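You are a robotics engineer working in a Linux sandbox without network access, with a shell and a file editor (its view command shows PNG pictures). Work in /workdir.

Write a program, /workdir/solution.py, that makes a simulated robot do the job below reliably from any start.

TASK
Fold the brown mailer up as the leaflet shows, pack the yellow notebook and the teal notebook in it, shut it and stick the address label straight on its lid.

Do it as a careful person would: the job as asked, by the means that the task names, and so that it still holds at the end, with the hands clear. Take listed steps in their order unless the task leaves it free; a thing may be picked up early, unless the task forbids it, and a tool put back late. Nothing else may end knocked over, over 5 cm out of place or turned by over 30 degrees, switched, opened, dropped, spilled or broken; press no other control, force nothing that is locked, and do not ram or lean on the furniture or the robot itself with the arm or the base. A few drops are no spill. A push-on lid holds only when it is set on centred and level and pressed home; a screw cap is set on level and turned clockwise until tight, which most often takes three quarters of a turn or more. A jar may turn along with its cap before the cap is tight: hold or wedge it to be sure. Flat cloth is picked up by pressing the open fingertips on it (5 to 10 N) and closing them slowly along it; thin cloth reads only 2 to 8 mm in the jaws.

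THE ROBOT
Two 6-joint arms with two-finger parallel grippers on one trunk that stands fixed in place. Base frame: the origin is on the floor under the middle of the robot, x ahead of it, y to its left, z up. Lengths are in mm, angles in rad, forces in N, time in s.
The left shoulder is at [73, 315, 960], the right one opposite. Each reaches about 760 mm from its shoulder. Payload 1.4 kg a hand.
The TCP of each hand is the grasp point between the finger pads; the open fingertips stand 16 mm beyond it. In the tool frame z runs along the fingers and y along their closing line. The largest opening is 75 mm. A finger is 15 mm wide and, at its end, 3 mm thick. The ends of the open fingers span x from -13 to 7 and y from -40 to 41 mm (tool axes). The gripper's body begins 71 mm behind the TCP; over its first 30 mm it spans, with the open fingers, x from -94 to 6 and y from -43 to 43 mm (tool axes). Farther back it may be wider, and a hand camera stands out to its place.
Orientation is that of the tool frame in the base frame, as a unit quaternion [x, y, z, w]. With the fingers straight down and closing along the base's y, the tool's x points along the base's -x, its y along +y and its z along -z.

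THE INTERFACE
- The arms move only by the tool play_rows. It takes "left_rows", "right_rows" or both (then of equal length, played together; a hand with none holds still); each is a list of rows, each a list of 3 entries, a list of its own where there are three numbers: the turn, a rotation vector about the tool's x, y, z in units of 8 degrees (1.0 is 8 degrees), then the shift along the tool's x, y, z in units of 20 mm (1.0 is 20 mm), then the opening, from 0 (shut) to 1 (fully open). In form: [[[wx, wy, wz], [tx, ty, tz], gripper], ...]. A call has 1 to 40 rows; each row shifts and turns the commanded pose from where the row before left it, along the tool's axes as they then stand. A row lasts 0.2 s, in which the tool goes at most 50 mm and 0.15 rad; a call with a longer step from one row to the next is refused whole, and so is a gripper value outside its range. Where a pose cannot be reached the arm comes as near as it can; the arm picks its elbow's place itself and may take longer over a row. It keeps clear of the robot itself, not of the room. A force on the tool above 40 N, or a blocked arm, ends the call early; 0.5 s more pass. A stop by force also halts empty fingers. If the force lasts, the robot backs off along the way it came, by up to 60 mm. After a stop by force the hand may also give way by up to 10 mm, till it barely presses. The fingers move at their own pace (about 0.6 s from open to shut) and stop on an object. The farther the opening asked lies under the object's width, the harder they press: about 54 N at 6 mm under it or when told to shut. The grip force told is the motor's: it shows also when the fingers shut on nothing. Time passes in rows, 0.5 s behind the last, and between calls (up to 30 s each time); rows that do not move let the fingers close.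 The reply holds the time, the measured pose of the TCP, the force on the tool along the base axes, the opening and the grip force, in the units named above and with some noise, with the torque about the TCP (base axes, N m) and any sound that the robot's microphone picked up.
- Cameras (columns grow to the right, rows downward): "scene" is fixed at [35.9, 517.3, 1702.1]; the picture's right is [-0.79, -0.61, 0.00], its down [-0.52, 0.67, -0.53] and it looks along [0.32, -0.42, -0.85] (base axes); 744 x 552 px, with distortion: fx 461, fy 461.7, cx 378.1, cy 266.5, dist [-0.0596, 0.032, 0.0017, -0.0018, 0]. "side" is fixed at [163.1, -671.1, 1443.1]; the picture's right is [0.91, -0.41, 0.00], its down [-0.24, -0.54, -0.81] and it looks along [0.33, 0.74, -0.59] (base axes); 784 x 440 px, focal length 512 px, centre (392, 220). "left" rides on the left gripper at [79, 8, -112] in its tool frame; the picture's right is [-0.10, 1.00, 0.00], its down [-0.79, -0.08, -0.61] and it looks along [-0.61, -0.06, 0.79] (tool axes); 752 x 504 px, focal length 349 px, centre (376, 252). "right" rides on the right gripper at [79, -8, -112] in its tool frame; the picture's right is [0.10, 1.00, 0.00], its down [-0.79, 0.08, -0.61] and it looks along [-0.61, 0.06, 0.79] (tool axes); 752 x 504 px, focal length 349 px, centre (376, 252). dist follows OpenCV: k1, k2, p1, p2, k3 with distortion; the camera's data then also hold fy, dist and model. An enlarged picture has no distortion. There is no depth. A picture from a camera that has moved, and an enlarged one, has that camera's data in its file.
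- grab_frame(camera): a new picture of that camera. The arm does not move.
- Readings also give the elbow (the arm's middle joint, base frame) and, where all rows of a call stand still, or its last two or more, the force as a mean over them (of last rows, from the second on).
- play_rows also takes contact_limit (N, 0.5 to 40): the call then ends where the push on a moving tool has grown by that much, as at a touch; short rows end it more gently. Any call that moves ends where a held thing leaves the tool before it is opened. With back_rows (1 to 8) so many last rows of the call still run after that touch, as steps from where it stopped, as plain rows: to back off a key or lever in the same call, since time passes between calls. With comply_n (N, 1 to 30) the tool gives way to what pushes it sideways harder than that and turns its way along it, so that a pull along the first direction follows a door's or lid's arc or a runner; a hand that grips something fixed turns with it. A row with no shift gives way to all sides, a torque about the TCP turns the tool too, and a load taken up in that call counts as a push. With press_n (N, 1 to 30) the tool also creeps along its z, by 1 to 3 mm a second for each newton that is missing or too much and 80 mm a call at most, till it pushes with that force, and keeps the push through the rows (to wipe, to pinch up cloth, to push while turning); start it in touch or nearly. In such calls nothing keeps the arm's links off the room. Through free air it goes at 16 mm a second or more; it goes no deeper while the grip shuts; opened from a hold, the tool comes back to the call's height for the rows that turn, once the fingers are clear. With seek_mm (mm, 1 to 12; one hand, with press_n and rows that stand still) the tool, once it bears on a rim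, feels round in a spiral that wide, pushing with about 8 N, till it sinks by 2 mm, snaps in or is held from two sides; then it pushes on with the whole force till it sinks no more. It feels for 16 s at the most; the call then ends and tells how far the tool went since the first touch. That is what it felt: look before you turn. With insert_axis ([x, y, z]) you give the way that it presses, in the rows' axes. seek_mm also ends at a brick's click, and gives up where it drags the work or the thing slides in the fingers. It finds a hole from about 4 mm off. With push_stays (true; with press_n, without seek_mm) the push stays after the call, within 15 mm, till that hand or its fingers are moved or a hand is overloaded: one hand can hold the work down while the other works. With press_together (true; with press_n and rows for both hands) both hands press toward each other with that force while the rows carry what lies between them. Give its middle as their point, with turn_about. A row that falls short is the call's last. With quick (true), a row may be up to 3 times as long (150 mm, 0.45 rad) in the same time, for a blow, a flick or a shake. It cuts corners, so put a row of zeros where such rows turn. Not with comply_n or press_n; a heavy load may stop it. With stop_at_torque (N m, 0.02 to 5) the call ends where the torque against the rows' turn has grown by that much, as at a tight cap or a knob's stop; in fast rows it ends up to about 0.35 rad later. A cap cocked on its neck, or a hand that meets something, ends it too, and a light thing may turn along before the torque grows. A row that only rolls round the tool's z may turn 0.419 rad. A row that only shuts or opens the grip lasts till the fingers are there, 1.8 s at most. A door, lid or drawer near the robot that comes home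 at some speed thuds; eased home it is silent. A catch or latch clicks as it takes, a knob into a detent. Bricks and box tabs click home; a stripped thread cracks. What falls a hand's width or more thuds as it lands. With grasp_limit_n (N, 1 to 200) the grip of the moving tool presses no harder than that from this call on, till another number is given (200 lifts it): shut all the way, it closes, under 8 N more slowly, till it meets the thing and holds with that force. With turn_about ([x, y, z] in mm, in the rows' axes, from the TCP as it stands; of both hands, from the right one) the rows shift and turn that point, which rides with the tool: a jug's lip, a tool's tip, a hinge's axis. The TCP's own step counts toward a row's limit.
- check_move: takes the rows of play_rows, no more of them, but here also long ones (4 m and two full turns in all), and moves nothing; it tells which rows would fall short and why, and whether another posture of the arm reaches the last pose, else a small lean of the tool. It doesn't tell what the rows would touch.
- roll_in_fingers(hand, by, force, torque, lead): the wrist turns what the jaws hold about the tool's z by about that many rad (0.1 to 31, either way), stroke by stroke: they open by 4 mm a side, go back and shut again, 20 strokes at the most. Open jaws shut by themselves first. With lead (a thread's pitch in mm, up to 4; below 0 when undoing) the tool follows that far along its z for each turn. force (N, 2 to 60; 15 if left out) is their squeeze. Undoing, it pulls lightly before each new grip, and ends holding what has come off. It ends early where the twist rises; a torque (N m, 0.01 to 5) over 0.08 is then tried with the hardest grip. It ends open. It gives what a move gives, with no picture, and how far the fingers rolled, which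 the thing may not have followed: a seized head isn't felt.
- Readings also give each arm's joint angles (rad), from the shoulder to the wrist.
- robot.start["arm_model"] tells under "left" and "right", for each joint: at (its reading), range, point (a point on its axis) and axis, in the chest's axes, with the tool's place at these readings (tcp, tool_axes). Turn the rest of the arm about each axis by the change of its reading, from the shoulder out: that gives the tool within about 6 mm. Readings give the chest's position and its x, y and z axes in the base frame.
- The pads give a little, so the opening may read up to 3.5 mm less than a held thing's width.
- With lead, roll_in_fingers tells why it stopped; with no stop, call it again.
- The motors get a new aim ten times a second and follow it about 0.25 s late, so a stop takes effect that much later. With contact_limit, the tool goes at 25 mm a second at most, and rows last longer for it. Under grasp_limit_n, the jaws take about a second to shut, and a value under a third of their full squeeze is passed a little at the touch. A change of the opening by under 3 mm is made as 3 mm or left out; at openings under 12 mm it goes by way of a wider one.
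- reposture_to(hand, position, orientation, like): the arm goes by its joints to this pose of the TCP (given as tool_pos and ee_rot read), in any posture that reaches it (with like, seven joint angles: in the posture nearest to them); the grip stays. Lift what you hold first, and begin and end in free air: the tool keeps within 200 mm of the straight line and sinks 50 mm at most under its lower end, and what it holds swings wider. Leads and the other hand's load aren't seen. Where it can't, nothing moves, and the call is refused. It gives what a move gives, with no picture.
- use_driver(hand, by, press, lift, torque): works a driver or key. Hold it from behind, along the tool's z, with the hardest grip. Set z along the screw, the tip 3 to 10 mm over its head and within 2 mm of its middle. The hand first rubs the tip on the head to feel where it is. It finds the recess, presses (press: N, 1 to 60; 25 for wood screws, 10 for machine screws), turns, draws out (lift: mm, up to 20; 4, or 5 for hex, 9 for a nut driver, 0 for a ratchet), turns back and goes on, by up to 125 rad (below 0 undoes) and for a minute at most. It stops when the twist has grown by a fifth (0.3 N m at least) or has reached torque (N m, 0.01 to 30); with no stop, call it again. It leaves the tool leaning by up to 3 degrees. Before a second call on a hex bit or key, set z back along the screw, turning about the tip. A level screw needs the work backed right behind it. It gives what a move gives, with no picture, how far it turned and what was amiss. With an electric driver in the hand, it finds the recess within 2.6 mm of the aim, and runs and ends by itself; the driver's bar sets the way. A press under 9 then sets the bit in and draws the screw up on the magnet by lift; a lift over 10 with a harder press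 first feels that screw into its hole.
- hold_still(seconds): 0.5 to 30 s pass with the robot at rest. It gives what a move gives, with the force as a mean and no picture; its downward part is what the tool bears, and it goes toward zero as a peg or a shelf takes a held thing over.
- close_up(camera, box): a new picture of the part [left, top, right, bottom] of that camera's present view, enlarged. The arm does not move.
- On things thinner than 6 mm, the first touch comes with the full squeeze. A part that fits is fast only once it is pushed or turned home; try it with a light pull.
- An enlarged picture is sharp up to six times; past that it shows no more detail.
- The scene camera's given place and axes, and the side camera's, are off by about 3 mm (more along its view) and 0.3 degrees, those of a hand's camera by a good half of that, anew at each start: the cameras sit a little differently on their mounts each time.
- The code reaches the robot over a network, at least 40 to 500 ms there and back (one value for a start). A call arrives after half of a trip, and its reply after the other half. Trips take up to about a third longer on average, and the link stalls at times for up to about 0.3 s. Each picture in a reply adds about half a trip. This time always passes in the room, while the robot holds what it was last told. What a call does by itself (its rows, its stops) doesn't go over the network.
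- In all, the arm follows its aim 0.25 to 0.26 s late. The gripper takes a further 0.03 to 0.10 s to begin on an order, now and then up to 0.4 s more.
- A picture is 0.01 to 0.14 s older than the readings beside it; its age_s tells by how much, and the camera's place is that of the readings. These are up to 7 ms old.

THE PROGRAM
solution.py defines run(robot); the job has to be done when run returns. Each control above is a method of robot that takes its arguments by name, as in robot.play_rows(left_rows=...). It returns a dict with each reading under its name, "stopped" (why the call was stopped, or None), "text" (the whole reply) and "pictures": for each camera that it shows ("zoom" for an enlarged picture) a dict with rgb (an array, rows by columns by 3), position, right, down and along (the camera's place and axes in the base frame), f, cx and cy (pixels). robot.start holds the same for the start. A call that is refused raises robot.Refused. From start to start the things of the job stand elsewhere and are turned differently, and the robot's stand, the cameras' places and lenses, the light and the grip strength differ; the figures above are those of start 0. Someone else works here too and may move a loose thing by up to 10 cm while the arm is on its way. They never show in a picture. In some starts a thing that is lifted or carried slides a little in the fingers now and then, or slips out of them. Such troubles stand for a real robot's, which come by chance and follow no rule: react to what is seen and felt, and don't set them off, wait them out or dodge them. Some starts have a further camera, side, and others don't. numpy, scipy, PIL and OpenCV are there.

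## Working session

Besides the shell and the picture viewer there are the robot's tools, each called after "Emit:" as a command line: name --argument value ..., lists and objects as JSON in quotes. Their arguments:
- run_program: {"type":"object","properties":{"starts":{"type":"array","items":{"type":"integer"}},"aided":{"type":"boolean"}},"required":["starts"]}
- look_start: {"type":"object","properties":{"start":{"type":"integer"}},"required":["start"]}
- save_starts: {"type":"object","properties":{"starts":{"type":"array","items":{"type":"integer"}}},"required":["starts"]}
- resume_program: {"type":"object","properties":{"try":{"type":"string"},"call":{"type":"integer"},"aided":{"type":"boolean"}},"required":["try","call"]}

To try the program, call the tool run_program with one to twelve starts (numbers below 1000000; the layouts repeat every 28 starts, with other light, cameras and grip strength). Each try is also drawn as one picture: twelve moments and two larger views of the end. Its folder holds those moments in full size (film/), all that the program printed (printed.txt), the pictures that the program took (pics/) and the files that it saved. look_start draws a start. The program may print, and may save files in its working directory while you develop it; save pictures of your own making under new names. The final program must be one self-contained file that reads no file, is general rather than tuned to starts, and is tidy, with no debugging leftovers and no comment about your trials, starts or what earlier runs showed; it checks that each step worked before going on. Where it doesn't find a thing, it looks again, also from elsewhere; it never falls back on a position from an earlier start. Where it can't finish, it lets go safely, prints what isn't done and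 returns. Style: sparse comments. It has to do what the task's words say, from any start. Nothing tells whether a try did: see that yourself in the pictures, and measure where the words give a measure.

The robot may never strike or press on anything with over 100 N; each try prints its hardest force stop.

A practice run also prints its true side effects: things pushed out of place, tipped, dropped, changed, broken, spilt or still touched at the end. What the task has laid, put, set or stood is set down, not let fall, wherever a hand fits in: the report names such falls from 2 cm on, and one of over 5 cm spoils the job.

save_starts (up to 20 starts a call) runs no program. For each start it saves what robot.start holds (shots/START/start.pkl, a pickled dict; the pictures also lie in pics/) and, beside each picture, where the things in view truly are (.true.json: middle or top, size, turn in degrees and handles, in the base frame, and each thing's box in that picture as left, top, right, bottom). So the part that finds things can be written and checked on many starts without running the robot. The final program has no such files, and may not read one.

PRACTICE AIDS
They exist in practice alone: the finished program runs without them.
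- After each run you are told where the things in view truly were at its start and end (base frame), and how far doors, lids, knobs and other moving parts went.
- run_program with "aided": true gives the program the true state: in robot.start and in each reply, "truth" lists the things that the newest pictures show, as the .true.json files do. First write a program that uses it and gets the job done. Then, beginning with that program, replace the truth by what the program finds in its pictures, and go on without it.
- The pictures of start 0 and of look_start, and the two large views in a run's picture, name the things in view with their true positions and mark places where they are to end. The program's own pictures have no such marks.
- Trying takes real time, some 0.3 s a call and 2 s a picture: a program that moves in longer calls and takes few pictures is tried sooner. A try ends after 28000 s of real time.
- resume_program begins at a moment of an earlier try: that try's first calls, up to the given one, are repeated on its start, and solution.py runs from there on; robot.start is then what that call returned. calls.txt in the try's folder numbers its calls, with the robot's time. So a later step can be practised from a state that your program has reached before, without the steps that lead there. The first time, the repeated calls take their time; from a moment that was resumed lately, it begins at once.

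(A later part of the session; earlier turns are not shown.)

```bash
cd /workdir && cat arm.py solid.py plan.py
```

```text
class Arm(Chain):
    """An arm with a model of how its true pose differs from its readings."""
    MASS = np.array([0, 1.47, 0.98, 0.47, 0.4, 0.65])
    CENTRES = np.array([[0, 0, 0], [20, 0, 132], [142, 0, 318], [285, 0, 270], [265, 0, 240], [262, 0, 175.]])
    FLEX = np.radians([0, 0.07, 0.08, 0.38, 0.9, 0])
    PLAY = np.radians([0.135, 0.02, 0, 0, 0, 0.035])
    STIFF = np.array([80, 80, 80, 10, 10, 10.])
    DRAG = np.radians([0.17, 0.35, 0.25, 0.15, 0.2, 0.22])
    SIGMA = np.r_[np.radians([1.2, 1, 1, 2.5, 2.5, 2.5, 1.2, 1.2, 0.01]), 6, 6, 4, np.radians([0.15] * 3), 2, 2, 2]

    def __init__(self, hand, reading):
        super().__init__(hand)
        self.hand = hand
        self.errors = np.zeros(18)
        self.way = np.zeros(6)
        self.q = None
        self.update(reading)
        self.cmd, self.grip, self.push, self.lead = self.read.copy(), 1.0, np.zeros(3), np.zeros(6)
        self.goal, self.load, self.tip, self.rests = None, [], TIP, 20
        s = self.s
        self.mount = pose(aim([-0.6087, -0.0609 * s, 0.7911], [-0.0995 * s, 0.995, 0]), [79.1, 7.9 * s, -112.5])

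    def update(self, reading):
        h = self.hand
        q = np.delete(reading[h + '_joint angles'], 2)
        self.read = self.fk(q)
        self.width = reading[h + '_gripper_width']
        if self.q is not None:
            self.way = np.clip(self.way + (q - self.q) / 0.003, -1, 1)
        self.q = q

    def sag(self, q):
        links = np.array(self.links(q))
        R, t = links[:, :3, :3], links[:, :3, 3]
        at = np.einsum('nij,nj->ni', R, self.points) + t
        centres = np.einsum('nij,nj->ni', R, self.base + self.CENTRES) + t
        mass = np.cumsum(self.MASS[::-1])[::-1]
        moment = np.cumsum((centres * self.MASS[:, None])[::-1], 0)[::-1] - mass[:, None] * at
        return self.FLEX * 9.81e-3 * (np.cross(moment, -Z) * np.einsum('nij,nj->ni', R, self.axes)).sum(1)

    def stand(self, errors):
        return nudge(pose(None, self.base), errors[6:12]) @ pose(None, -self.base)

    def loaded(self):
        return self.q + self.sag(self.q) - self.PLAY * self.way

    def true(self, q=None, errors=None):
        """The tool's true pose for loaded joint angles (the present ones if none are given)."""
        e = self.errors if errors is None else errors
        return self.stand(e) @ self.fk((self.loaded() if q is None else q) + e[:6])

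    def bent(self):
        """The tool's true pose while it bears on something."""
        return self.true(self.loaded() - self.FLEX * self.STIFF * (self.ik(self.cmd)[0] - self.q - self.DRAG * self.way))

    def camera(self, q=None, errors=None):
        return nudge(self.true(q, errors) @ self.mount, (self.errors if errors is None else errors)[12:])

    def joints_for(self, T):
        q = self.ik(inv(self.stand(self.errors)) @ T)[0] - self.errors[:6]
        return q - self.sag(q)

    def command(self, q, push, lead):
        """The pose to command so that the joints come to q while the fingertips push with a force."""
        q = q + self.DRAG * lead
        if push.any():
            links = self.links(q)
            tip = apply(links[-1] @ self.tool, self.tip)
            torque = [np.cross(T[:3, :3] @ a, tip - apply(T, p)) @ push / 1000 for T, a, p in zip(links, self.axes, self.points)]
            q = q + (1 / self.STIFF + self.FLEX) * torque
        return self.fk(q)

    def slack(self, T):
        T = inv(self.stand(self.errors)) @ T
        q, over = self.ik(T)
        q = q - self.errors[:6]
        return min(np.min(q - self.LO), np.min(self.HI - q), q[2] - 0.55, -over / 100 + 0.5)


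class Rig:
    """Moves both arms along paths of true poses."""

    def __init__(self, robot):
        self.robot, self.reply, self.clicks = robot, robot.start, 0
        self.arms = {h: Arm(h, robot.start) for h in HANDS}

    def __getitem__(self, hand):
        return self.arms[hand]

    def send(self, aims, **options):
        """aims: per hand, one (commanded pose, opening) for each row."""
        while all(aims.values()):
            aims, rows = self.spaced(aims), {}
            for h, seq in aims.items():
                arm, rows[h + '_rows'] = self[h], []
                for T, g in seq[:40]:
                    D = inv(arm.cmd) @ T
                    rows[h + '_rows'].append([(rotvec(D[:3, :3]) / np.radians(8)).tolist(), (D[:3, 3] / 20).tolist(), float(g)])
                    arm.cmd, arm.grip = T, g
            idle = {h: arm.read for h, arm in self.arms.items() if h not in aims}
            self.take(self.robot.play_rows(**rows, **options))
            stop = self.reply['stopped']
            for h in aims:
                if f'{h} hand out of reach' in self.reply['text']:
                    self[h].rests = 0
            if not stop:
                aims = {h: seq[40:] for h, seq in aims.items()}
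                continue
            told = {h: (arm.cmd, arm.grip) for h, arm in self.arms.items()}  # a stop sets both hands' commands to where they are
            for h, arm in self.arms.items():
                arm.cmd, arm.rests = idle.get(h, arm.read).copy(), 0 if h in aims else min(arm.rests, 2)
            row = re.search(r'row (\d+)', stop)
            if row and 'left the tool' in stop and not any(arm.load for arm in self.arms.values()):
                rest = {h: seq[min(int(row[1]), len(seq)) - 1:] for h, seq in aims.items()}
                aims = {h: rest.get(h, [told[h]] * max(map(len, rest.values()))) for h in HANDS}
                continue
            for arm in self.arms.values():
                arm.goal, arm.push = None, np.zeros(3)
            raise Stuck(stop)

    def spaced(self, aims):
        """The aims with more rows put in where a step is too long."""
        out, last = {h: [] for h in aims}, {h: self[h].cmd for h in aims}
        for row in zip(*aims.values()):
            steps = [inv(last[h]) @ T for h, (T, _) in zip(aims, row)]
            length = max(max(np.linalg.norm(D[:3, 3]) / 48, np.linalg.norm(rotvec(D[:3, :3])) / 0.145) for D in steps)
            n = 1 if length < 1 else int(1.6 * length) + 1
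            for h, (T, opening) in zip(aims, row):
                out[h] += [(blend(last[h], T, k / n), opening) for k in range(1, n + 1)]
                last[h] = T
        return out

    def take(self, reply):
        self.reply = reply
        self.clicks += str(reply.get('heard')).count('click')
        for arm in self.arms.values():
            arm.update(reply)

    def drive(self, plans, rest=0, **options):
        """plans: per hand, one (joint angles, opening, push) for each row."""
        aims = {}
        for h, plan in plans.items():
            arm, aims[h] = self[h], []
            before = arm.q
            for q, opening, push in plan:
                arm.lead = np.clip(arm.lead + (q - before) / 0.003, -1, 1)
                aims[h].append((arm.command(q, push, arm.lead), opening))
                before, arm.push = q, push
            aims[h] += aims[h][-1:] * rest
        self.send(aims, **options)

    def follow(self, paths, step=12.0, turn=0.1, rest=0, **options):
        """paths: per hand, equally many stations (true pose[, opening[, push]]); the way between them is straight."""
        now = {h: (self[h].true() if self[h].goal is None else self[h].goal, self[h].grip, self[h].push) for h in paths}
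        plans = {h: [] for h in paths}
        for stations in zip(*paths.values()):
            goal = {}
            for h, s in zip(paths, stations):
                s = (s if isinstance(s, tuple) else (s,)) + (None, None)
                goal[h] = tuple(old if new is None else np.asarray(new, float) for old, new in zip(now[h], s))
            n = 1
            for h in paths:
                D = inv(now[h][0]) @ goal[h][0]
                n = max(n, np.linalg.norm(D[:3, 3]) / step, np.linalg.norm(rotvec(D[:3, :3])) / turn,
                        np.linalg.norm((goal[h][2] - now[h][2]) / [1.4, 1.4, 3.5]))
            n = int(np.ceil(n - 1e-3))
            for h in paths:
                (A, ga, fa), (B, gb, fb) = now[h], goal[h]
                plans[h] += [(self[h].joints_for(blend(A, B, s)), ga + (gb - ga) * s, fa + (fb - fa) * s) for s in np.arange(1, n + 1) / n]
            now = goal
        for h in paths:
            self[h].goal = now[h][0]
        self.drive(plans, rest, **options)

    def go(self, hand, *stations, **options):
        self.follow({hand: stations}, **options)

    def jaws(self, hand, opening, **options):
        self.send({hand: [(self[hand].cmd, opening)]}, **options)

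    def wait(self, seconds):
        self.take(self.robot.hold_still(seconds=seconds))


class Solid:
    """A convex body: its faces, and points along its edges. Card can slip between points that are over 3 mm apart."""

    def __init__(self, corners, step=9.0):
        corners = np.asarray(corners, float)
        hull = ConvexHull(corners)
        self.corners = corners[hull.vertices]
        self.faces = np.unique(np.round(hull.equations, 4), axis=0)
        points = [self.corners]
        for i, (tri, near) in enumerate(zip(hull.simplices, hull.neighbors)):
            for k, j in enumerate(near):
                if j > i and hull.equations[i, :3] @ hull.equations[j, :3] < 0.999:
                    a, b = corners[np.delete(tri, k)]
                    points.append(np.linspace(a, b, int(np.linalg.norm(b - a) / step) + 2)[1:-1])
        self.points = np.vstack(points)
        self.centre = (corners.min(0) + corners.max(0)) / 2
        self.radius = np.linalg.norm(corners - self.centre, axis=1).max()

    def distance(self, P):
        return (P @ self.faces[:, :3].T + self.faces[:, 3]).max(-1)


def block(xs, ys, zs, step=14.0):
    return Solid([(x, y, z) for x in xs for y in ys for z in zs], step)


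def drum(a, b, r):
    a, b = np.array(a, float), np.array(b, float)
    u = unit(np.cross(b - a, [0.3, 0.5, 0.8]))
    v = np.cross(unit(b - a), u)
    return Solid([p + r * (u * np.cos(t) + v * np.sin(t)) for p in (a, b) for t in np.arange(10) * np.pi / 5], 12)


def _finger(s):
    cuts = [(16, -6, 3.0), (-12, -31, 6.5), (-45, -64, 20.5), (-56, -93, 23.5), (-70, -93, 23.5)]
    return [Solid([(x, s * y, z) for z, x0, t in pair for x in (x0, 6.5) for y in (0, t)], 3) for pair in zip(cuts, cuts[1:])]


FINGERS = {s: _finger(s) for s in (1, -1)}
PALM = [block((-94, 6.5), (-43, 43), (-92, -64), 3), drum((-44, 0, -92), (-44, 0, -200), 31), block((-94, -70), (-15, 15), (-111, -92), 3)]
CAMERA = {s: [block((70, 101), (8 * s - 13, 8 * s + 13), (-139, -106), 3), block((-16, 72), (8 * s - 6, 8 * s + 6), (-131, -119), 3)] for s in (1, -1)}
WRIST = [drum((280, 0, 250), (358, 0, 250), 36), drum((265, -38, 324), (265, 38, 324), 36), block((265, 345), (-32, 32), (260, 345), 25)]
FOREARM = block((10, 250), (-32, 32), (285, 358), 25)
UPPER_ARM = [block((-15, 55), (-35, 35), (0, 264), 40), drum((20, -64, 264), (20, 64, 264), 58), drum((20, -55, 0), (20, 55, 0), 60)]


def hand_solids(arm, T, opening, q=None, whole=False):
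    """The hand at true pose T, with its wrist and forearm, as (solid, pose) pairs."""
    parts = [(f, T @ pose(None, [0, s * 37.5 * opening, 0])) for s in (1, -1) for f in FINGERS[s]]
    parts += [(p, T) for p in PALM + CAMERA[arm.s]]
    links = arm.links(arm.ik(T)[0] if q is None else q)
    at = pose(None, arm.base)
    parts += [(w, links[3] @ at) for w in WRIST] + [(FOREARM, links[2] @ at)]
    return parts + [(u, links[1] @ at) for u in UPPER_ARM if whole]


def gap(first, second, far=40.0):
    """About the least distance between two sets of (solid, pose); far if it is more than that."""
    if not first or not second:
        return far
    ca, cb = (np.array([T[:3, :3] @ s.centre + T[:3, 3] for s, T in parts]) for parts in (first, second))
    apart = np.linalg.norm(ca[:, None] - cb, axis=2) - np.add.outer([s.radius for s, _ in first], [s.radius for s, _ in second])
    for k in np.argsort(apart, axis=None):
        i, j = divmod(k, len(second))
        if apart[i, j] >= far:
            break
        (a, A), (b, B) = first[i], second[j]
        D = inv(B) @ A
        far = min(far, b.distance(apply(D, a.points)).min(), a.distance(apply(inv(D), b.points)).min())
    return far


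def corners(parts):
    return np.vstack([apply(T, solid.corners) for solid, T in parts])


def lowest(parts):
    return corners(parts)[:, 2].min()


CARD = {k: Solid([p + d * Z for p in v[3] for d in (-1.5, 1.5)], 6) for k, v in PANELS.items()}


def card_solids(B, angles, skip=()):
    return [(CARD[k], T) for k, T in panel_poses(B, angles).items() if k not in skip]


STAND = [(block((-100, 160), (-420, 420), (740, 893), 30), np.eye(4))]


def optimise(score, lo, hi, tries, enough):
    """Random search for the best score within bounds."""
    lo, hi = np.array(lo, float), np.array(hi, float)
    best = (score((lo + hi) / 2), (lo + hi) / 2)
    for k in range(2 * tries):
        if best[0] >= enough:
            break
        if k < tries:
            x = lo + (hi - lo) * RANDOM.random(len(lo))
        else:
            x = np.clip(best[1] + (hi - lo) * RANDOM.normal(size=len(lo)) * 0.15 * (2.1 - k / tries), lo, hi)
        best = max(best, (score(x), x), key=lambda pair: pair[0])
    return best


class Mover(Rig):
    """A rig that knows what stands around it and finds free ways."""

    def __init__(self, robot):
        super().__init__(robot)
        self.things = {'stand': STAND}
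        self.floor, self.rim, self.depth = TABLE + 105, 0.0, 640.0  # bounds that hold until the table has been seen
        self.wall = max(445, corners(self.body('left'))[:, 1].max())

    def body(self, hand, q=None, opening=None):
        arm = self[hand]
        q = arm.q if q is None else q
        q = q + arm.sag(q)
        T = arm.true(q)
        return hand_solids(arm, T, arm.grip if opening is None else opening, q + arm.errors[:6], True) + [(s, T @ P) for s, P in arm.load]

    def around(self, hand):
        return sum(self.things.values(), []), self.body(other(hand))

    def room(self, hand, q, opening, around, far=30.0):
        parts, (things, mate) = self.body(hand, q, opening), around
        moving = parts[:17] + parts[20:]
        points = corners(moving)
        far = min(far, self.depth - points[:, 0].max(), self.wall - corners(parts)[:, 1].max(), points[:, 2].min() - self.floor)
        return min(far, gap(moving, things + mate, max(far, 1)), gap(parts[:13] + mate, parts[17:20], max(far, 1)))

    def way_to(self, hand, T, opening, margin=14.0, narrows=0.0):
        """Joint angles along a free way from here to T, or None; it may be as tight as its ends for a stretch of narrows."""
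        arm, around = self[hand], self.around(hand)
        ends = [arm.q, arm.joints_for(T)]
        near = [min(margin, self.room(hand, q, opening, around) - 1) for q in ends]
        reach = np.array([450, 400, 300, 200, 180, 100])

        def free(a, b):
            n = int(np.abs(b - a) @ reach / 22) + 1
            for k in sorted(range(1, n + 1), key=lambda k: -(k & -k)):
                q = a + (b - a) * k / n
                need = min([margin] + [m + max(0, np.abs(q - e) @ reach - narrows) / 12 for m, e in zip(near, ends)])
                if self.room(hand, q, opening, around, margin) < need:
                    return False
            return True

        if free(*ends):
            return ends
        trees = [[[q]] for q in ends]
        for k in range(700):
            mine, theirs = trees[k % 2], trees[1 - k % 2]
            way = mine[RANDOM.integers(len(mine))]
            lift = pose(None, (RANDOM.normal(size=3) * 0.5 + Z) * RANDOM.uniform(20, 150))
            q = arm.ik(lift @ arm.fk(way[-1]))[0] + RANDOM.normal(size=6) * RANDOM.choice([0, 20, 60]) / reach
            q = np.clip(q + (ends[1 - k % 2] - q) * RANDOM.random(6) * (k % 3 == 2), arm.LO + 0.1, arm.HI - 0.1)
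            if q[2] < 0.45 or abs(arm.fk(q)[1, 3]) > 500 or not free(way[-1], q):
                continue
            mine.append(way + [q])
            for rest in sorted(theirs, key=lambda w: np.abs(w[-1] - q) @ reach)[:3]:
                if free(q, rest[-1]):
                    way = (mine[-1] + rest[::-1])[::-1 if k % 2 else 1]
                    for i in range(len(way) - 2, 0, -1):
                        if free(way[i - 1], way[i + 1]):
                            del way[i]
                    return way

    def travel(self, hand, T, opening=None, rest=1, pace=1.0):
        arm = self[hand]
        opening = arm.grip if opening is None else opening
        widest = max(opening, arm.grip)
        way = self.way_to(hand, T, widest) or self.way_to(hand, T, widest, 12, 250) or self.way_to(hand, T, opening, 5, 250)
        if way is None:
            raise Stuck(f'the {hand} hand finds no free way')
        plan = []
        for a, b in zip(way, way[1:]):
            poses = [arm.fk(a + (b - a) * s) for s in np.linspace(0, 1, 9)]
            steps = [inv(A) @ B for A, B in zip(poses, poses[1:])]
            n = int(8 / pace * max(max(np.linalg.norm(D[:3, 3]) / 34, np.linalg.norm(rotvec(D[:3, :3])) / 0.12) for D in steps)) + 1
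            plan += [(a + (b - a) * min(k / n, 1), opening, np.zeros(3)) for k in range(1, n + 2)]
        arm.goal = T
        self.drive({hand: plan}, 4 if arm.rests < 2 else max(rest - 1, 1))
        shown = arm.fk(arm.q + arm.DRAG * arm.way)  # after a stop, the command shows only in where the arm comes to rest in free air
        off = np.linalg.norm((shown - arm.cmd)[:3, 3])
        if arm.rests < 3 or off > 6: print('resync', hand, arm.rests, (shown - arm.cmd)[:3, 3])  #DEV
        if off > 16 and arm.rests > 2:
            arm.rests = 0
            raise Stuck(f'the {hand} hand has met something on its way')
        arm.rests = 1 if off > 10 else arm.rests + 1
        arm.cmd = blend(arm.cmd, shown, 1 / arm.rests)
        if arm.rests < 3:
            self.drive({hand: plan[-1:]}, rest)

    def bodies(self, hand, station=None):
        """The arm as it truly stands at a station (or now), and as it is commanded there."""
        arm = self[hand]
        if station is None:
            return self.body(hand), hand_solids(arm, arm.cmd, arm.grip, whole=True)
        T, opening, push = station
        q = arm.joints_for(T)
        return self.body(hand, q, opening), hand_solids(arm, arm.command(q, push, 0), opening, whole=True)

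    def clearance(self, hand, station, mate, card, far=20.0):
        """The least of the room around the hand and its reach to spare (both about in mm)."""
        far = min(far, 100 * self[hand].slack(station[0]))
        if far < 0:
            return far - 30
        if station[2][2] < -3:
            far = min(far, apply(station[0], TIP)[0] - self.rim - 6)
        real, told = self.bodies(hand, station)
        things = [part for name, parts in self.things.items() if name != 'mailer' for part in parts]
        for first, second in ((real[:17] + real[20:], things + mate[0]), (told[:19], mate[1][:19]), (told[:17], STAND), (told[:13], told[17:20])):
            far = min(far, gap(first, second, max(far, 1)))
        far = min(far, 5 + 2 * gap(real[:17], card, max(far / 2 - 2.5, 1)))
        twist = np.linalg.norm(rotvec(real[8][1][:3, :3].T @ told[8][1][:3, :3]))
        return min(far, lowest(real[8:17]) - TABLE + 5, self.wall - corners(real)[:, 1].max(), 200 * (0.4 - twist))

    def fit(self, hand, make, best, spread):
        """make(*numbers) gives (station, the other arm, card to keep clear of) for moments of a move. Finds numbers near the best that leave room."""
        best, spread, top = np.array(best, float), np.array(spread, float), [-np.inf]

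        def score(x):
            cost, room = 3 * np.linalg.norm((x - best) / np.maximum(spread, 1e-9)), 20
            for moment in make(*x):
                room = min(room, self.clearance(hand, *moment, max(room, 1)))
                mark = min(room, 3 * room - 16) - cost
                if mark < top[0]:
                    break
            top[0] = max(top[0], mark)
            return mark

        for tries in (120, 400):
            top[0] = -np.inf
            mark, x = optimise(score, best - spread, best + spread, tries, 17.5)
            room = min(self.clearance(hand, *moment) for moment in make(*x))
            if not -5 < room <= 5:
                break
        print('fit', hand, x, round(room, 1))  #DEV
        return mark if room > 5 else -np.inf, x

    def choose(self, hand, make, best, spread):
        mark, x = self.fit(hand, make, best, spread)
        if mark == -np.inf:
            raise Stuck(f'there is no room for the {hand} hand')
        return x

    def either(self, make, best, spread, hands=HANDS):
        """Like choose, for a move of one hand alone; make gives (station, card). Parks the other hand and returns the better one too."""
        found = {}
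        for h in hands:
            mate = self.bodies(other(h), (self.home(other(h)), 1, 0 * Z))
            found[h] = self.fit(h, lambda *x: [(s, mate, card) for s, card in make(*x)], best, spread)
            if found[h][0] >= 17.5:
                break
        hand = max(found, key=lambda h: found[h][0])
        if found[hand][0] == -np.inf:
            raise Stuck('there is no room for a hand')
        self.park(other(hand))
        return hand, found[hand][1]

    def home(self, hand):
        return pose(aim([0.3, 0, -1], -X), [290, 370 * self[hand].s, 1010])

    def park(self, hand):
        if np.abs(self[hand].true() - self.home(hand)).max() > 15:
            self.travel(hand, self.home(hand))

    def clear(self):
        for hand in sorted(HANDS, key=lambda h: -self[h].true()[2, 3]):
            self.park(hand)
```

```bash
cd /workdir && cat track.py sight.py
```

```text
NAMES = list(PANELS)
CORNER = np.array([-215.0, -125.0])


def _chart():
    """The number of the panel at each half millimetre of the flat blank."""
    chart = np.full((840, 860), 255, np.uint8)
    for i, (*_, outline) in enumerate(PANELS.values()):
        cv2.fillPoly(chart, [np.int32((outline[:, :2] - CORNER) * 32 - 8)], i, shift=4)
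    return chart


CHART = _chart()


def charted(P, chart=CHART):
    ij = np.clip((P[..., :2] - CORNER) * 2, 0, [859, 839]).astype(int)
    return chart[ij[..., 1], ij[..., 0]]


def _rims(step=5.0):
    """Points on the cut edges and creases: panel, place, outward direction, and whether it is a crease."""
    rows = []
    for i, (parent, point, axis, outline) in enumerate(PANELS.values()):
        for a, b in zip(outline, np.roll(outline, -1, 0)):
            n, out = max(1, round(np.linalg.norm(b - a) / step)), np.cross(unit(b - a), Z)
            for p in a + (b - a) * (np.arange(n)[:, None] + 0.5) / n:
                if charted(p + out) == 255 and not (abs(p[0]) > 198 and abs(abs(p[1]) - 33) < 14):
                    rows.append([i, *p, *out, 0])
                elif parent and np.linalg.norm(np.cross(p - point, axis)) < 0.1:
                    rows += [[i, *p, *out, s] for s in (1, -1)]
    rows = np.array(rows)
    return rows[:, 0].astype(int), rows[:, 1:4], rows[:, 4:7], rows[:, 7]


def _lineage():
    """Which panels each crease carries."""
    carries = np.eye(len(NAMES), dtype=bool)
    for i, (parent, *_) in enumerate(PANELS.values()):
        if parent:
            carries[:, i] |= carries[:, NAMES.index(parent)]
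    return carries


RIM_PANEL, RIM, RIM_OUT, RIM_CREASE = _rims()
CARRIES = _lineage()
# Per point: its panel, place and direction across; in the picture its place and a millimetre across and along; half the width of its line.
Edges = collections.namedtuple('Edges', 'panel Q across uv step run half')


def stacked(B, angles):
    return np.array(list(panel_poses(B, angles).values()))


def dot(a, b):
    return np.einsum('...i,...i->...', a, b)


def first_hit(poses, eye, P):
    """How far before each point the ray from the eye meets card (mm); -inf if it meets none."""
    R = poses[:, :3, :3]
    start, ways = np.einsum('kji,kj->ki', R, eye - poses[:, :3, 3])[:, None], (P - eye) @ R
    t = -start[..., 2] / np.where(np.abs(ways[..., 2]) < 1e-6, 1e-6, ways[..., 2])
    met = (charted(start + t[..., None] * ways) == np.arange(len(R))[:, None]) & (t > 0)
    return (1 - np.where(met, t, np.inf).min(0)) * np.linalg.norm(P - eye, axis=1)


def shown_edges(view, T, poses, panels):
    """The card's edges in a view. A cut face shows as a dark line; elsewhere the card's colour ends."""
    keep = panels[RIM_PANEL]
    panel, crease, eye = RIM_PANEL[keep], RIM_CREASE[keep], T[:3, 3]
    R = poses[panel, :3, :3]
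    P, out, normal = np.einsum('nij,nj->ni', R, RIM[keep]) + poses[panel, :3, 3], np.einsum('nij,nj->ni', R, RIM_OUT[keep]), R[:, :, 2]
    along = np.cross(normal, out)
    across = np.cross(along, P - eye)
    slant = np.linalg.norm(across, axis=1) / np.linalg.norm(P - eye, axis=1)
    across *= (np.where(crease != 0, crease, np.where(dot(across, out) < 0, -1, 1)) / np.linalg.norm(across, axis=1))[:, None]
    half = 1.5 * np.where(crease != 0, 1, np.abs(dot(normal, across)))
    facing = (crease == 0) & (dot(eye - P, out) > 0)
    lined = facing & (half * view.f[0] / np.linalg.norm(P - eye, axis=1) > 1.2)
    Q = P + np.where(facing, 0, half)[:, None] * across
    near = P + np.where(crease != 0, 1.5 * across.T, 1.5 * normal.T * np.sign(dot(eye - P, normal))).T
    own, inside, beyond = first_hit(poses, eye, np.vstack([near, near - 3 * across, P + (half[:, None] + 2.5) * across])).reshape(3, -1)
    uv = view.project(Q, T)
    seen = (own < 2) & (beyond < 2) & (slant > 0.35) & (lined | (inside > -np.inf) & (beyond == -np.inf))
    seen &= view.inside(uv, 4) & view.clear(uv) & ((Q - eye) @ T[:3, 2] > 60)
    step, run = (view.project(Q + way, T) - uv for way in (across, along))
    return Edges(*(column[seen] for column in (panel, Q, across, uv, step, run, lined * half)))


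def contrasts(view, edges, reach):
    """Where each edge point shows best nearby (mm across), and with what contrast."""
    scale = np.linalg.norm(edges.step, axis=1)[:, None, None]
    t = np.linspace(-reach, reach, 2 * int(min(reach * 2, 14)) + 1)
    line, way = edges.uv[:, None] + t[:, None] * edges.step[:, None], edges.step[:, None] / scale
    half = way * np.maximum(1.1, scale * max(0.8, t[1] - t[0]))
    before = sample(view.warm, line - half)
    fall, level = (before - sample(view.warm, line + half)) * (before < 150), np.abs(before) + 25
    grey, wide, lined = view.brightness(), way * (scale * edges.half[:, None, None] + 0.7), edges.half[:, None] > 0
    darkest = lambda uv: np.min([sample(grey, uv + k * edges.run[:, None]) for k in (-2.4, 0, 2.4)], 0)
    sides = np.minimum(darkest(line - wide), darkest(line + wide))
    fall, level = np.where(lined, sides - darkest(line), fall) * view.clear(line), np.where(lined, sides + 15, level)
    k, i = np.arange(len(line)), np.argmax(fall * (1 - 0.5 * (t / reach) ** 2), 1).clip(1, len(t) - 2)
    a, b, c = fall[k, i - 1], fall[k, i], fall[k, i + 1]
    return t[i] + np.clip((a - c) / np.minimum(a - 2 * b + c, -1e-6) / 2, -1, 1) * (t[1] - t[0]), b / level[k, i]


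def rates(poses, panel, Q, across):
    """How edge points move across with the mailer's x, y and turn and with each crease (per mm or degree)."""
    points = np.array([apply(T, 0 * Z if p[1] is None else p[1]) for T, p in zip(poses, PANELS.values())])
    axes = np.array([T[:3, :3] @ (Z if p[2] is None else p[2]) for T, p in zip(poses, PANELS.values())])
    turns = dot(np.cross(axes, Q[:, None] - points), across[:, None]) * CARRIES[:, panel].T
    return np.c_[across[:, :2], np.radians(turns)]


def system(view, poses, edges):
    """The rates of edge points with the state and with the camera's turn and shift, and their noise."""
    camera = -np.c_[np.cross(edges.Q - view.T[:3, 3], edges.across), edges.across]
    return rates(poses, *edges[:3]), camera, np.hypot(0.6, 0.5 / np.linalg.norm(edges.step, axis=1))


class Tracker:
    """Fits the mailer's place and creases to the edges in some views. The state is x, y, yaw and the creases, in mm and degrees."""
    WOBBLE = np.array([0.003] * 3 + [0.8] * 3)

    def __init__(self, views, state, sigma, covered=()):
        self.views, self.mean, self.sigma, self.state = views, state.copy(), sigma, state.copy()
        self.nudges, self.spread = np.zeros((len(views), 6)), np.diag(sigma ** 2)
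        self.panels = np.array([name not in covered for name in NAMES])

    @staticmethod
    def pack(B, angles):
        return np.r_[B[:2, 3], np.degrees(yaw_of(B)), [angles[name] for name in NAMES[1:]]]

    @staticmethod
    def unpack(state):
        return flat_pose(*state[:2], np.radians(state[2])), dict(zip(NAMES[1:], state[3:]))

    def edges(self, state, panels=True):
        poses = stacked(*self.unpack(state))
        for k, view in enumerate(self.views):
            T = pose(rot(self.nudges[k, :3]) @ view.T[:3, :3], view.T[:3, 3] + self.nudges[k, 3:])
            found = shown_edges(view, T, poses, self.panels & panels)
            if len(found[0]):
                yield k, view, poses, found

    def foresee(self, view):
        """How many edge points a further view would show, and the variances of the state with it."""
        poses = stacked(*self.unpack(self.state))
        *parts, noise = system(view, poses, shown_edges(view, view.T, poses, self.panels))
        J, n = np.hstack(parts) / (3 * noise[:, None]), len(self.state)
        H = J.T @ J + np.diag(np.r_[np.zeros(n), self.WOBBLE ** -2.0])
        H[:n, :n] += np.linalg.inv(self.spread)
        return len(noise), np.diag(np.linalg.inv(H))[:n]

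    def fit(self, reaches, panels=True):
        """Leaves the covariance of the state, and per panel the edge points looked for and found."""
        n = len(self.state)
        prior = np.r_[self.sigma, np.tile(self.WOBBLE, len(self.views))] ** -2.0
        for reach in reaches:
            rows, misses, noises = [np.zeros((0, len(prior)))], [[]], [[]]
            self.sought, self.found = np.zeros((2, len(NAMES)))
            for k, view, poses, edges in self.edges(self.state, panels):
                miss, share = contrasts(view, edges, reach)
                J, ok = np.zeros((len(miss), len(prior))), share > 0.13
                J[:, :n], J[:, n + 6 * k:n + 6 * k + 6], noise = system(view, poses, edges)
                rows, misses, noises = rows + [J[ok]], misses + [miss[ok]], noises + [noise[ok]]
                self.sought += np.bincount(edges.panel, minlength=len(NAMES))
                self.found += np.bincount(edges.panel[ok & (np.abs(miss) < 1.8 * noise)], minlength=len(NAMES))
            J, miss, noise = np.vstack(rows), np.concatenate(misses), np.concatenate(noises)
            off, change = np.r_[self.state - self.mean, self.nudges.ravel()], np.zeros(len(prior))
            for width in (0.7 * reach, 0.5 * reach, 0.35 * reach, 0.35 * reach):
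                weight = 0.25 / noise ** 2 / (1 + ((miss - J @ change) / np.maximum(width, 1.5 * noise)) ** 2) ** 2
                H = J.T @ (J * weight[:, None]) + np.diag(prior)
                change = np.linalg.solve(H, J.T @ (weight * miss) - prior * off)
            self.state += change[:n]
            self.nudges += change[n:].reshape(-1, 6)
        self.spread = np.linalg.inv(H)[:n, :n]

    def agreement(self, state, panels):
        """Edge points found less those missed, plus the card-coloured area that the state explains."""
        total, poses = 0.0, stacked(*self.unpack(state))
        for _, view, _, edges in self.edges(state, panels):
            total += (np.clip(contrasts(view, edges, 2.0)[1] / 0.3, 0, 1) - 0.45).sum()
        for view in self.views:
            seen = view.shows('card')[::4, ::4]
            mask = np.zeros(seen.shape, np.uint8)
            for T, (*_, outline) in zip(poses, PANELS.values()):
                cv2.fillPoly(mask, [np.int32(np.clip(view.project(apply(T, outline)), -3000, 3000) * 4)], 1, shift=4)
            total += (mask * seen).sum() * (4 * np.linalg.norm(poses[0, :3, 3] - view.T[:3, 3]) / view.f[0]) ** 2 / 80
        return total

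    def search(self, ranges):
        """Fits the panels that have stayed, then tries each loose crease over its range."""
        loose = [i for i, name in enumerate(NAMES) if name in ranges]
        self.fit((16, 10, 6, 4, 3), ~CARRIES[loose].any(0))
        for i in loose:
            later = [j for j in loose if j > i]
            panels = CARRIES[i] & ~CARRIES[later].any(0)
            length = max(np.linalg.norm(np.cross(RIM[panels[RIM_PANEL]] - PANELS[NAMES[i]][1], PANELS[NAMES[i]][2]), axis=1))
            tries = np.tile(self.state, (int(np.radians(np.ptp(ranges[NAMES[i]])) * length / 3.5) + 2, 1))
            tries[:, i + 2] = np.linspace(*ranges[NAMES[i]], len(tries))
            self.state = max(tries, key=lambda s: self.agreement(s, panels) - 0.5 * ((s[i + 2] - self.mean[i + 2]) / self.sigma[i + 2]) ** 2)
            self.fit((4,), ~CARRIES[later].any(0))
        self.fit((6, 4, 3, 2.5, 2.5))
        return self.found.sum() / (self.sought.sum() + 20)


def plane(z, x=(-100, 1100), y=(-700, 700), mm=4.0):
    xs, ys = np.meshgrid(np.arange(*x, mm), np.arange(*y, mm))
    return np.stack([xs, ys, np.full(xs.shape, z)], -1)


def flat_pose(x, y, yaw):
    return pose(rot(Z * yaw), [x, y, TABLE + 1.5])


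def yaw_of(T):
    return np.arctan2(T[1, 0], T[0, 0])


def patch(colour, sign, xs, ys, zs):
    """Marks: points above the table at which a colour is to show (sign 1) or not to show (-1)."""
    return [(colour, sign, np.array([(x, y, z - 1.5) for x in np.atleast_1d(xs) for y in np.atleast_1d(ys) for z in np.atleast_1d(zs)], float))]


SLOTS = {'teal': np.array([0, -28, 53.5]), 'yellow': np.array([0, 28, 53.5])}


def book_marks(colour, y=0.0, edge=4):
    xs, zs, ends = np.linspace(edge - 73, 73 - edge, 13), (44, 60, 76, 92), np.array([-73 - edge, 73 + edge])
    return patch(colour, 1, xs, y, zs) + patch(colour, -1, ends, y, zs) + patch(colour, -1, xs, y, 104 + edge) + patch(colour, -1, xs, [y - 14, y + 14], 124)


def label_marks(edge=3.0, z=75, ground='bright'):
    xs, ys, both = np.linspace(-26, 26, 14), np.linspace(-5, 38, 12), np.array([-1, 1])
    rim = patch(ground, 1, (30 - edge) * both, ys, z) + patch(ground, 1, xs, 42.5 - edge, z)
    return rim + patch(ground, -1, (30 + edge) * both, ys, z) + patch(ground, -1, xs, 42.5 + edge, z)


FEEDER_MARKS = (label_marks(4) + patch('bright', 1, [-26, 26], np.linspace(-38, -10, 8), 75) + patch('bright', 1, np.linspace(-20, 20, 6), np.linspace(-12, 30, 6), 75)
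                + patch('bright', -1, [-48, 48], np.linspace(0, 88, 8), 75) + patch('bright', -1, np.linspace(-40, 40, 6), [65, 85], 75))


def mailer_marks(angles):
    poses = stacked(np.eye(4), angles)
    inner = plane(0, (-200, 204), (-108, 276), 12).reshape(-1, 3)
    inner = inner[charted(inner) < 255]
    rim = np.flatnonzero(RIM_CREASE == 0)[::2]
    moved = lambda panel, P: np.einsum('nij,nj->ni', poses[panel, :3, :3], P) + poses[panel, :3, 3]
    return [('card', 1, moved(charted(inner), inner)), ('card', -1, moved(RIM_PANEL[rim], RIM[rim] + 10 * RIM_OUT[rim]))]


def likeness(views, marks, T):
    """How well marks at a pose match: 1 for each view in which all do."""
    total = 0.0
    for view in views:
        cover = 4 * np.sign(apply(inv(T), view.T[:3, 3])[1]) * Y  # a notebook shows the side that faces the camera
        total += sum(sign * sample(view.shows(colour), view.project(apply(T, P + cover * (colour in SLOTS)))).sum() for colour, sign, P in marks)
    return total / sum(len(P) for *_, P in marks)


def polish(views, marks, T, steps=(4, 2, 1), lift=0.0):
    """Climbs to the best likeness by turning and shifting in the marks' plane, and out of it with lift."""
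    best, moves = likeness(views, marks, T), np.diag([0.02, 1, 1, lift])
    for step in steps:
        for _ in range(8):
            tries = [T @ pose(rot(Z * d[0]), d[1:]) for d in step * np.r_[moves, -moves]]
            score, k = max((likeness(views, marks, tried), k) for k, tried in enumerate(tries))
            if score <= best:
                break
            best, T = score, tries[k]
    return best, T


def locate(views, marks, yaws, around=(450, 0), span=(240, 620), wrong=()):
    """The best pose on the table within the arms' reach for marks, with its likeness; yaws are in degrees. Wrong places are left out."""
    n, layers = int(max(np.hypot(*P[:, :2].T).max() for *_, P in marks) / 4) + 2, {}
    box = [(c - s - 4 * n, c + s + 4 * n + 1) for c, s in zip(around, np.broadcast_to(span, 2))]
    for colour, sign, P in marks:
        for level in np.unique(P[:, 2] // 16):
            layers.setdefault((colour, level), []).extend((*p, sign) for p in P[P[:, 2] // 16 == level])
    maps = []
    for (colour, _), rows in layers.items():
        rows = np.array(rows)
        grid = plane(TABLE + 1.5 + rows[:, 2].mean(), *box)
        maps.append((rows, cv2.blur(sum(sample(view.shows(colour), view.project(grid)) for view in views), (2, 2), anchor=(0, 0))))
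    best, grid = (-np.inf, None), grid[n:-n, n:-n, :2]
    ruled_out = sum(1e6 * (np.linalg.norm(grid - place, axis=-1) < 50) for place in wrong)
    for yaw in np.radians(yaws):
        score = -ruled_out
        for rows, seen in maps:
            shape, ij = np.zeros((2 * n + 1, 2 * n + 1), np.float32), ((rows[:, :3] @ rot(Z * yaw).T)[:, :2] / 4 + n).astype(int)
            np.add.at(shape, (ij[:, 1], ij[:, 0]), rows[:, 3])
            score = score + cv2.matchTemplate(seen, shape, cv2.TM_CCORR)
        i, j = np.unravel_index(score.argmax(), score.shape)
        if score[i, j] > best[0]:
            best = (score[i, j], flat_pose(*grid[i, j], yaw))
    return polish(views, marks, best[1])


def table_edge(views):
    """The x at which the table begins, from the views that don't show its front."""
    grid, votes = plane(TABLE, (150, 420), (-320, 320), 3), 0
    for view in views:
        seen = sample(view.shows('bright'), view.project(grid))
        steps = np.minimum(seen[:, 3:], -seen[:, :-3]).clip(0).sum(0)
        votes = votes + steps * np.where(view.T[0, 3] > grid[0, 3:, 0] - 30, 1, 0.2)
    return grid[0, np.argmax(np.convolve(votes, [1, 2, 1], 'same')), 0] + 4.5


def across(view, P, along, out, T=None):
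    """Picture positions of edge points, with the edges' normals there that point to the side of out."""
    uv = view.project(P, T)
    t = view.project(P + along, T) - uv
    n = np.c_[t[:, 1], -t[:, 0]] / np.maximum(np.linalg.norm(t, axis=1, keepdims=True), 1e-6)
    return uv, n * np.where(((view.project(P + out, T) - uv) * n).sum(1, keepdims=True) < 0, -1, 1)


def match_outline(view, B, T, reach):
    """The flat blank's outline in a view: model points, where they show, and the normals."""
    out = FLAT_OUT @ B[:3, :3].T
    uv, n = across(view, apply(B, FLAT), np.cross(Z, out), out, T)
    shift, ok = find_edges(view, view.warm, uv, n, reach, 5 if view.f[0] < 600 else 3)
    ok &= view.inside(uv, 3)
    return FLAT[ok], (uv + shift[:, None] * n)[ok], n[ok]


def align(view, B, reaches):
    """Matches the outline while the camera is let go where the picture says."""
    T = view.T
    for reach in reaches:
        P, seen, n = match = match_outline(view, B, T, reach)
        if len(P) < 30:
            return None
        miss = lambda d: ((view.project(apply(B, P), nudge(T, d)) - seen) * n).sum(1)
        d, _ = solve(miss, np.zeros(6), [1e-4] * 3 + [0.05] * 3, (np.zeros(6), [0.03] * 3 + [6] * 3), max(reach / 2, 1))
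        good = (np.abs(miss(d)) < 1.2).sum()
        T = nudge(T, d)
    return match if good > max(60, 0.7 * len(P)) else None


class Eyes:
    """Takes pictures with true camera poses, and learns those poses from the flat blank."""

    def __init__(self, rig):
        self.rig, self.robot = rig, rig.robot
        self.whole = {c: View(p) for c, p in rig.robot.start['pictures'].items()}
        self.offsets = {c: np.eye(4) for c in self.whole if c not in HANDS}

    def shoot(self, camera, around=None, size=260.0):
        """A new view; of a fixed camera enlarged about a point, if one is given."""
        whole = self.whole[camera]
        if around is not None and camera not in HANDS:
            T = self.offsets[camera] @ whole.T
            half = np.minimum(max(size * whole.f[0] / np.linalg.norm(around - T[:3, 3]), 60) * np.array([1, 0.8]), [whole.w / 2, whole.h / 2])
            uv = np.clip(whole.project(around, T), half, [whole.w, whole.h] - half)
            view = View(self.robot.close_up(camera=camera, box=[int(v) for v in np.r_[uv - half, uv + half]])['pictures']['zoom'], whole.gain)
        else:
            view = View(self.robot.grab_frame(camera=camera)['pictures'][camera])
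        return self.mount(view, camera)

    def preview(self, camera, q=None):
        """A view without its picture: where the camera would be and what the robot would hide."""
        return self.mount(copy.copy(self.whole[camera]), camera, q)

    def mount(self, view, camera, q=None):
        rig = self.rig
        view.camera, view.told = camera, view.T
        if camera in HANDS:
            view.q = rig[camera].loaded() if q is None else q + rig[camera].sag(q)
        self.place(view)
        own = [] if camera not in HANDS else rig.body(camera, q, rig[camera].width / 75 if q is None else 0)
        view.hide(own[:9] + own[20:] + [part for h in HANDS if h != camera for part in rig.body(h, opening=rig[h].width / 75)])
        return view

    def place(self, view):
        view.T = self.rig[view.camera].camera(view.q) if view.camera in HANDS else self.offsets[view.camera] @ view.told

    def look_pose(self, hand, target, direction, distance, turn):
        """The tool pose from which the free part of the hand's picture shows the target."""
        R = aim(direction, [np.cos(turn), np.sin(turn), 0]) @ rot(Y * 0.33)
        return pose(R, target - unit(direction) * distance - R @ self.rig[hand].mount[:3, 3])

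    def outlooks(self, hand, target, count, distances, slant=0.9):
        """Free poses, with their joint angles, from which the hand's camera shows a target."""
        rig, arm, found = self.rig, self.rig[hand], []
        around = rig.around(hand)
        for _ in range(60 * count):
            way = np.r_[RANDOM.uniform(-slant, slant, 2), -1]
            T = self.look_pose(hand, target + RANDOM.uniform(-30, 30, 3) * [1, 1, 0], way, RANDOM.uniform(*distances), RANDOM.uniform(0, 2 * np.pi))
            if T[0, 3] < 570 and abs(T[1, 3]) < 470 and arm.slack(T) > 0.15 and rig.room(hand, arm.joints_for(T), 0, around) >= 25:
                found.append((arm.joints_for(T), T))
                if len(found) == count:
                    break
        return found

    def peek(self, hands, target, worth, views=(), distances=(220, 380)):
        """Takes a picture from where it is worth the most, and not from the direction of the views; worth judges a preview."""
        rig, options = self.rig, []
        for h in hands:
            for q, T in [(None, None)] + self.outlooks(h, target, 50 // len(hands), distances, 1.2):
                view = self.preview(h, q)
                known = max([0.8] + [unit(view.T[:3, 3] - target) @ unit(v.T[:3, 3] - target) for v in views])
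                options.append((worth(view) - 8 * known - (0 if q is None else 0.15 + 0.05 * np.abs(q - rig[h].q).sum()), h, T))
        for _, hand, T in sorted(options, key=lambda option: -option[0]):
            if T is None:
                break
            with contextlib.suppress(Stuck):
                rig.travel(hand, T, 0, rest=3)
                break
        return self.shoot(hand)

    def regard(self, hand, T, marks, views=(), normal=Z, square=0.85):
        """A picture of marks at a pose; square is the cosine to their normal that is enough."""
        P = apply(T, np.vstack([P for *_, P in marks]))

        def worth(view):
            way = view.T[:3, 3] - P.mean(0)
            return view.share(P) * (6 - 5 * max(square - abs(unit(way) @ T[:3, :3] @ normal), 0) - np.linalg.norm(way) / 300)

        return self.peek([hand], P.mean(0), worth, views, (190, 380))

    def scan(self, hand, views=()):
        """A picture of the hand's half of the table."""
        P = plane(TABLE + 60, (280, 660), (-180, 181), 45).reshape(-1, 3) + 320 * self.rig[hand].s * Y
        return self.peek([hand], P.mean(0), lambda view: 6 * view.share(P), views, (340, 480))

    def tour(self, hand, target, count):
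        """Poses that show the target from postures as different as can be."""
        found, chosen = self.outlooks(hand, target, 70, (270, 400)), [(self.rig[hand].q, None)]
        for _ in range(min(count, len(found))):
            chosen.append(max(found, key=lambda f: min(np.linalg.norm((f[0] - c[0]) * [2, 2, 2, 1, 1, 0.7]) for c in chosen)))
        order, left = chosen[:1], chosen[1:]
        while left:
            order.append(left.pop(int(np.argmin([np.abs(c[0] - order[-1][0]).sum() for c in left]))))
        return [T for _, T in order[1:]]

    def fit_arm(self, hand, B, matches):
        arm = self.rig[hand]
        miss = lambda e: np.concatenate([((v.project(apply(B, P), arm.camera(v.q, e)) - seen) * n).sum(1) for v, (P, seen, n) in matches])
        for scale in (30, 6, 2):
            arm.errors, _ = solve(miss, arm.errors, arm.SIGMA * 1e-3, (np.zeros(18), arm.SIGMA), scale)

    def fit_all(self, B, matches):
        """Both arms' errors, the fixed cameras and the blank's pose together."""
        rig, cameras = self.rig, list(self.offsets)

        def unpack(x):
            moves = {c: nudge(self.whole[c].T, x[39 + 6 * i:45 + 6 * i]) @ inv(self.whole[c].T) for i, c in enumerate(cameras)}
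            return flat_pose(*x[36:39]), dict(zip(HANDS, (x[:18], x[18:36]))), moves

        def miss(x):
            B, errors, moves = unpack(x)
            at = lambda v: rig[v.camera].camera(v.q, errors[v.camera]) if v.camera in HANDS else moves[v.camera] @ v.told
            return np.concatenate([((v.project(apply(B, P), at(v)) - seen) * n).sum(1) for v, (P, seen, n) in matches])

        sigma = np.r_[Arm.SIGMA, Arm.SIGMA, 100, 100, 1, ([0.006] * 3 + [3, 3, 6]) * len(cameras)]
        mean = np.r_[np.zeros(36), B[:2, 3], yaw_of(B), np.zeros(6 * len(cameras))]
        x = np.r_[rig['left'].errors, rig['right'].errors, mean[36:]]
        for scale in (12, 3):
            x, _ = solve(miss, x, sigma * 1e-3, (mean, sigma), scale)
        B, errors, self.offsets = unpack(x)
        for h in HANDS:
            rig[h].errors, rig[h].goal = errors[h], None
        return B

    def find_blank(self):
        """The flat blank's rough pose, and the views that showed it."""
        self.rig.clear()
        views = [self.shoot(c) for c in self.whole]
        for k in range(4):
            for T in self.tour(HANDS[k % 2], np.array([440, 0, TABLE]), min(k, 1)):
                self.rig.travel(HANDS[k % 2], T, 0, rest=3)
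                views.append(self.shoot(HANDS[k % 2]))
                self.rig.park(HANDS[k % 2])
            score, B = locate(views, mailer_marks({}), np.arange(0, 360, 4), (450, 50), (250, 400))
            print('blank', score, B[:2, 3])  #DEV
            if score > 0.9:
                return B
        raise Stuck('the flat mailer is not in sight')

    def calibrate(self):
        """Returns the blank's pose and the views taken."""
        rig, B = self.rig, self.find_blank()
        middle, views, matches = apply(B, [0, 50, 0]), [], []
        for h in HANDS:
            mine = []
            for T in self.tour(h, middle, 9):
                for c in self.offsets:
                    shown = self.preview(c).share(apply(B, FLAT))
                    if shown > max([0.4] + [v.shown + 0.2 for v in views if v.camera == c]):
                        views.append(self.shoot(c, middle, 310))
                        views[-1].shown = shown
                        matches.append((views[-1], align(views[-1], B, (24, 16, 10, 6, 4, 3))))
                        print('cal', c, round(shown, 2), matches[-1][1] and len(matches[-1][1][0]))  #DEV
                rig.travel(h, T, 0, rest=3)
                views.append(self.shoot(h))
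                match = align(views[-1], B, (40, 30, 20, 12, 8, 5, 3, 2)[2 * (len(mine) > 2):])
                if match:
                    mine.append((views[-1], match))
                    self.fit_arm(h, B, mine)
            print('cal', h, [len(m[1][0]) for m in mine])  #DEV
            if len(mine) < 5:
                raise Stuck(f'the {h} camera does not show the mailer well enough')
            matches += mine
            rig.park(h)
        matches = [m for m in matches if m[1]]
        self.offsets = {c: T for c, T in self.offsets.items() if any(v.camera == c for v, _ in matches)}
        views = [v for v in views if v.camera in (*HANDS, *self.offsets)]
        for _ in range(2):
            B = self.fit_all(B, matches)
            for view in views:
                self.place(view)
            misses = np.array([np.median(np.abs(((v.project(apply(B, P)) - seen) * n).sum(1))) for v, (P, seen, n) in matches if len(P)])
            matches = [(v, match_outline(v, B, v.T, 3)) for v in views]
        print('cal', B[:2, 3], np.degrees(yaw_of(B)), np.round(misses, 2).tolist())  #DEV
        if np.mean(misses > 1.2) > 0.2:
            raise Stuck('the pictures of the mailer do not agree')
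        return B, views
```

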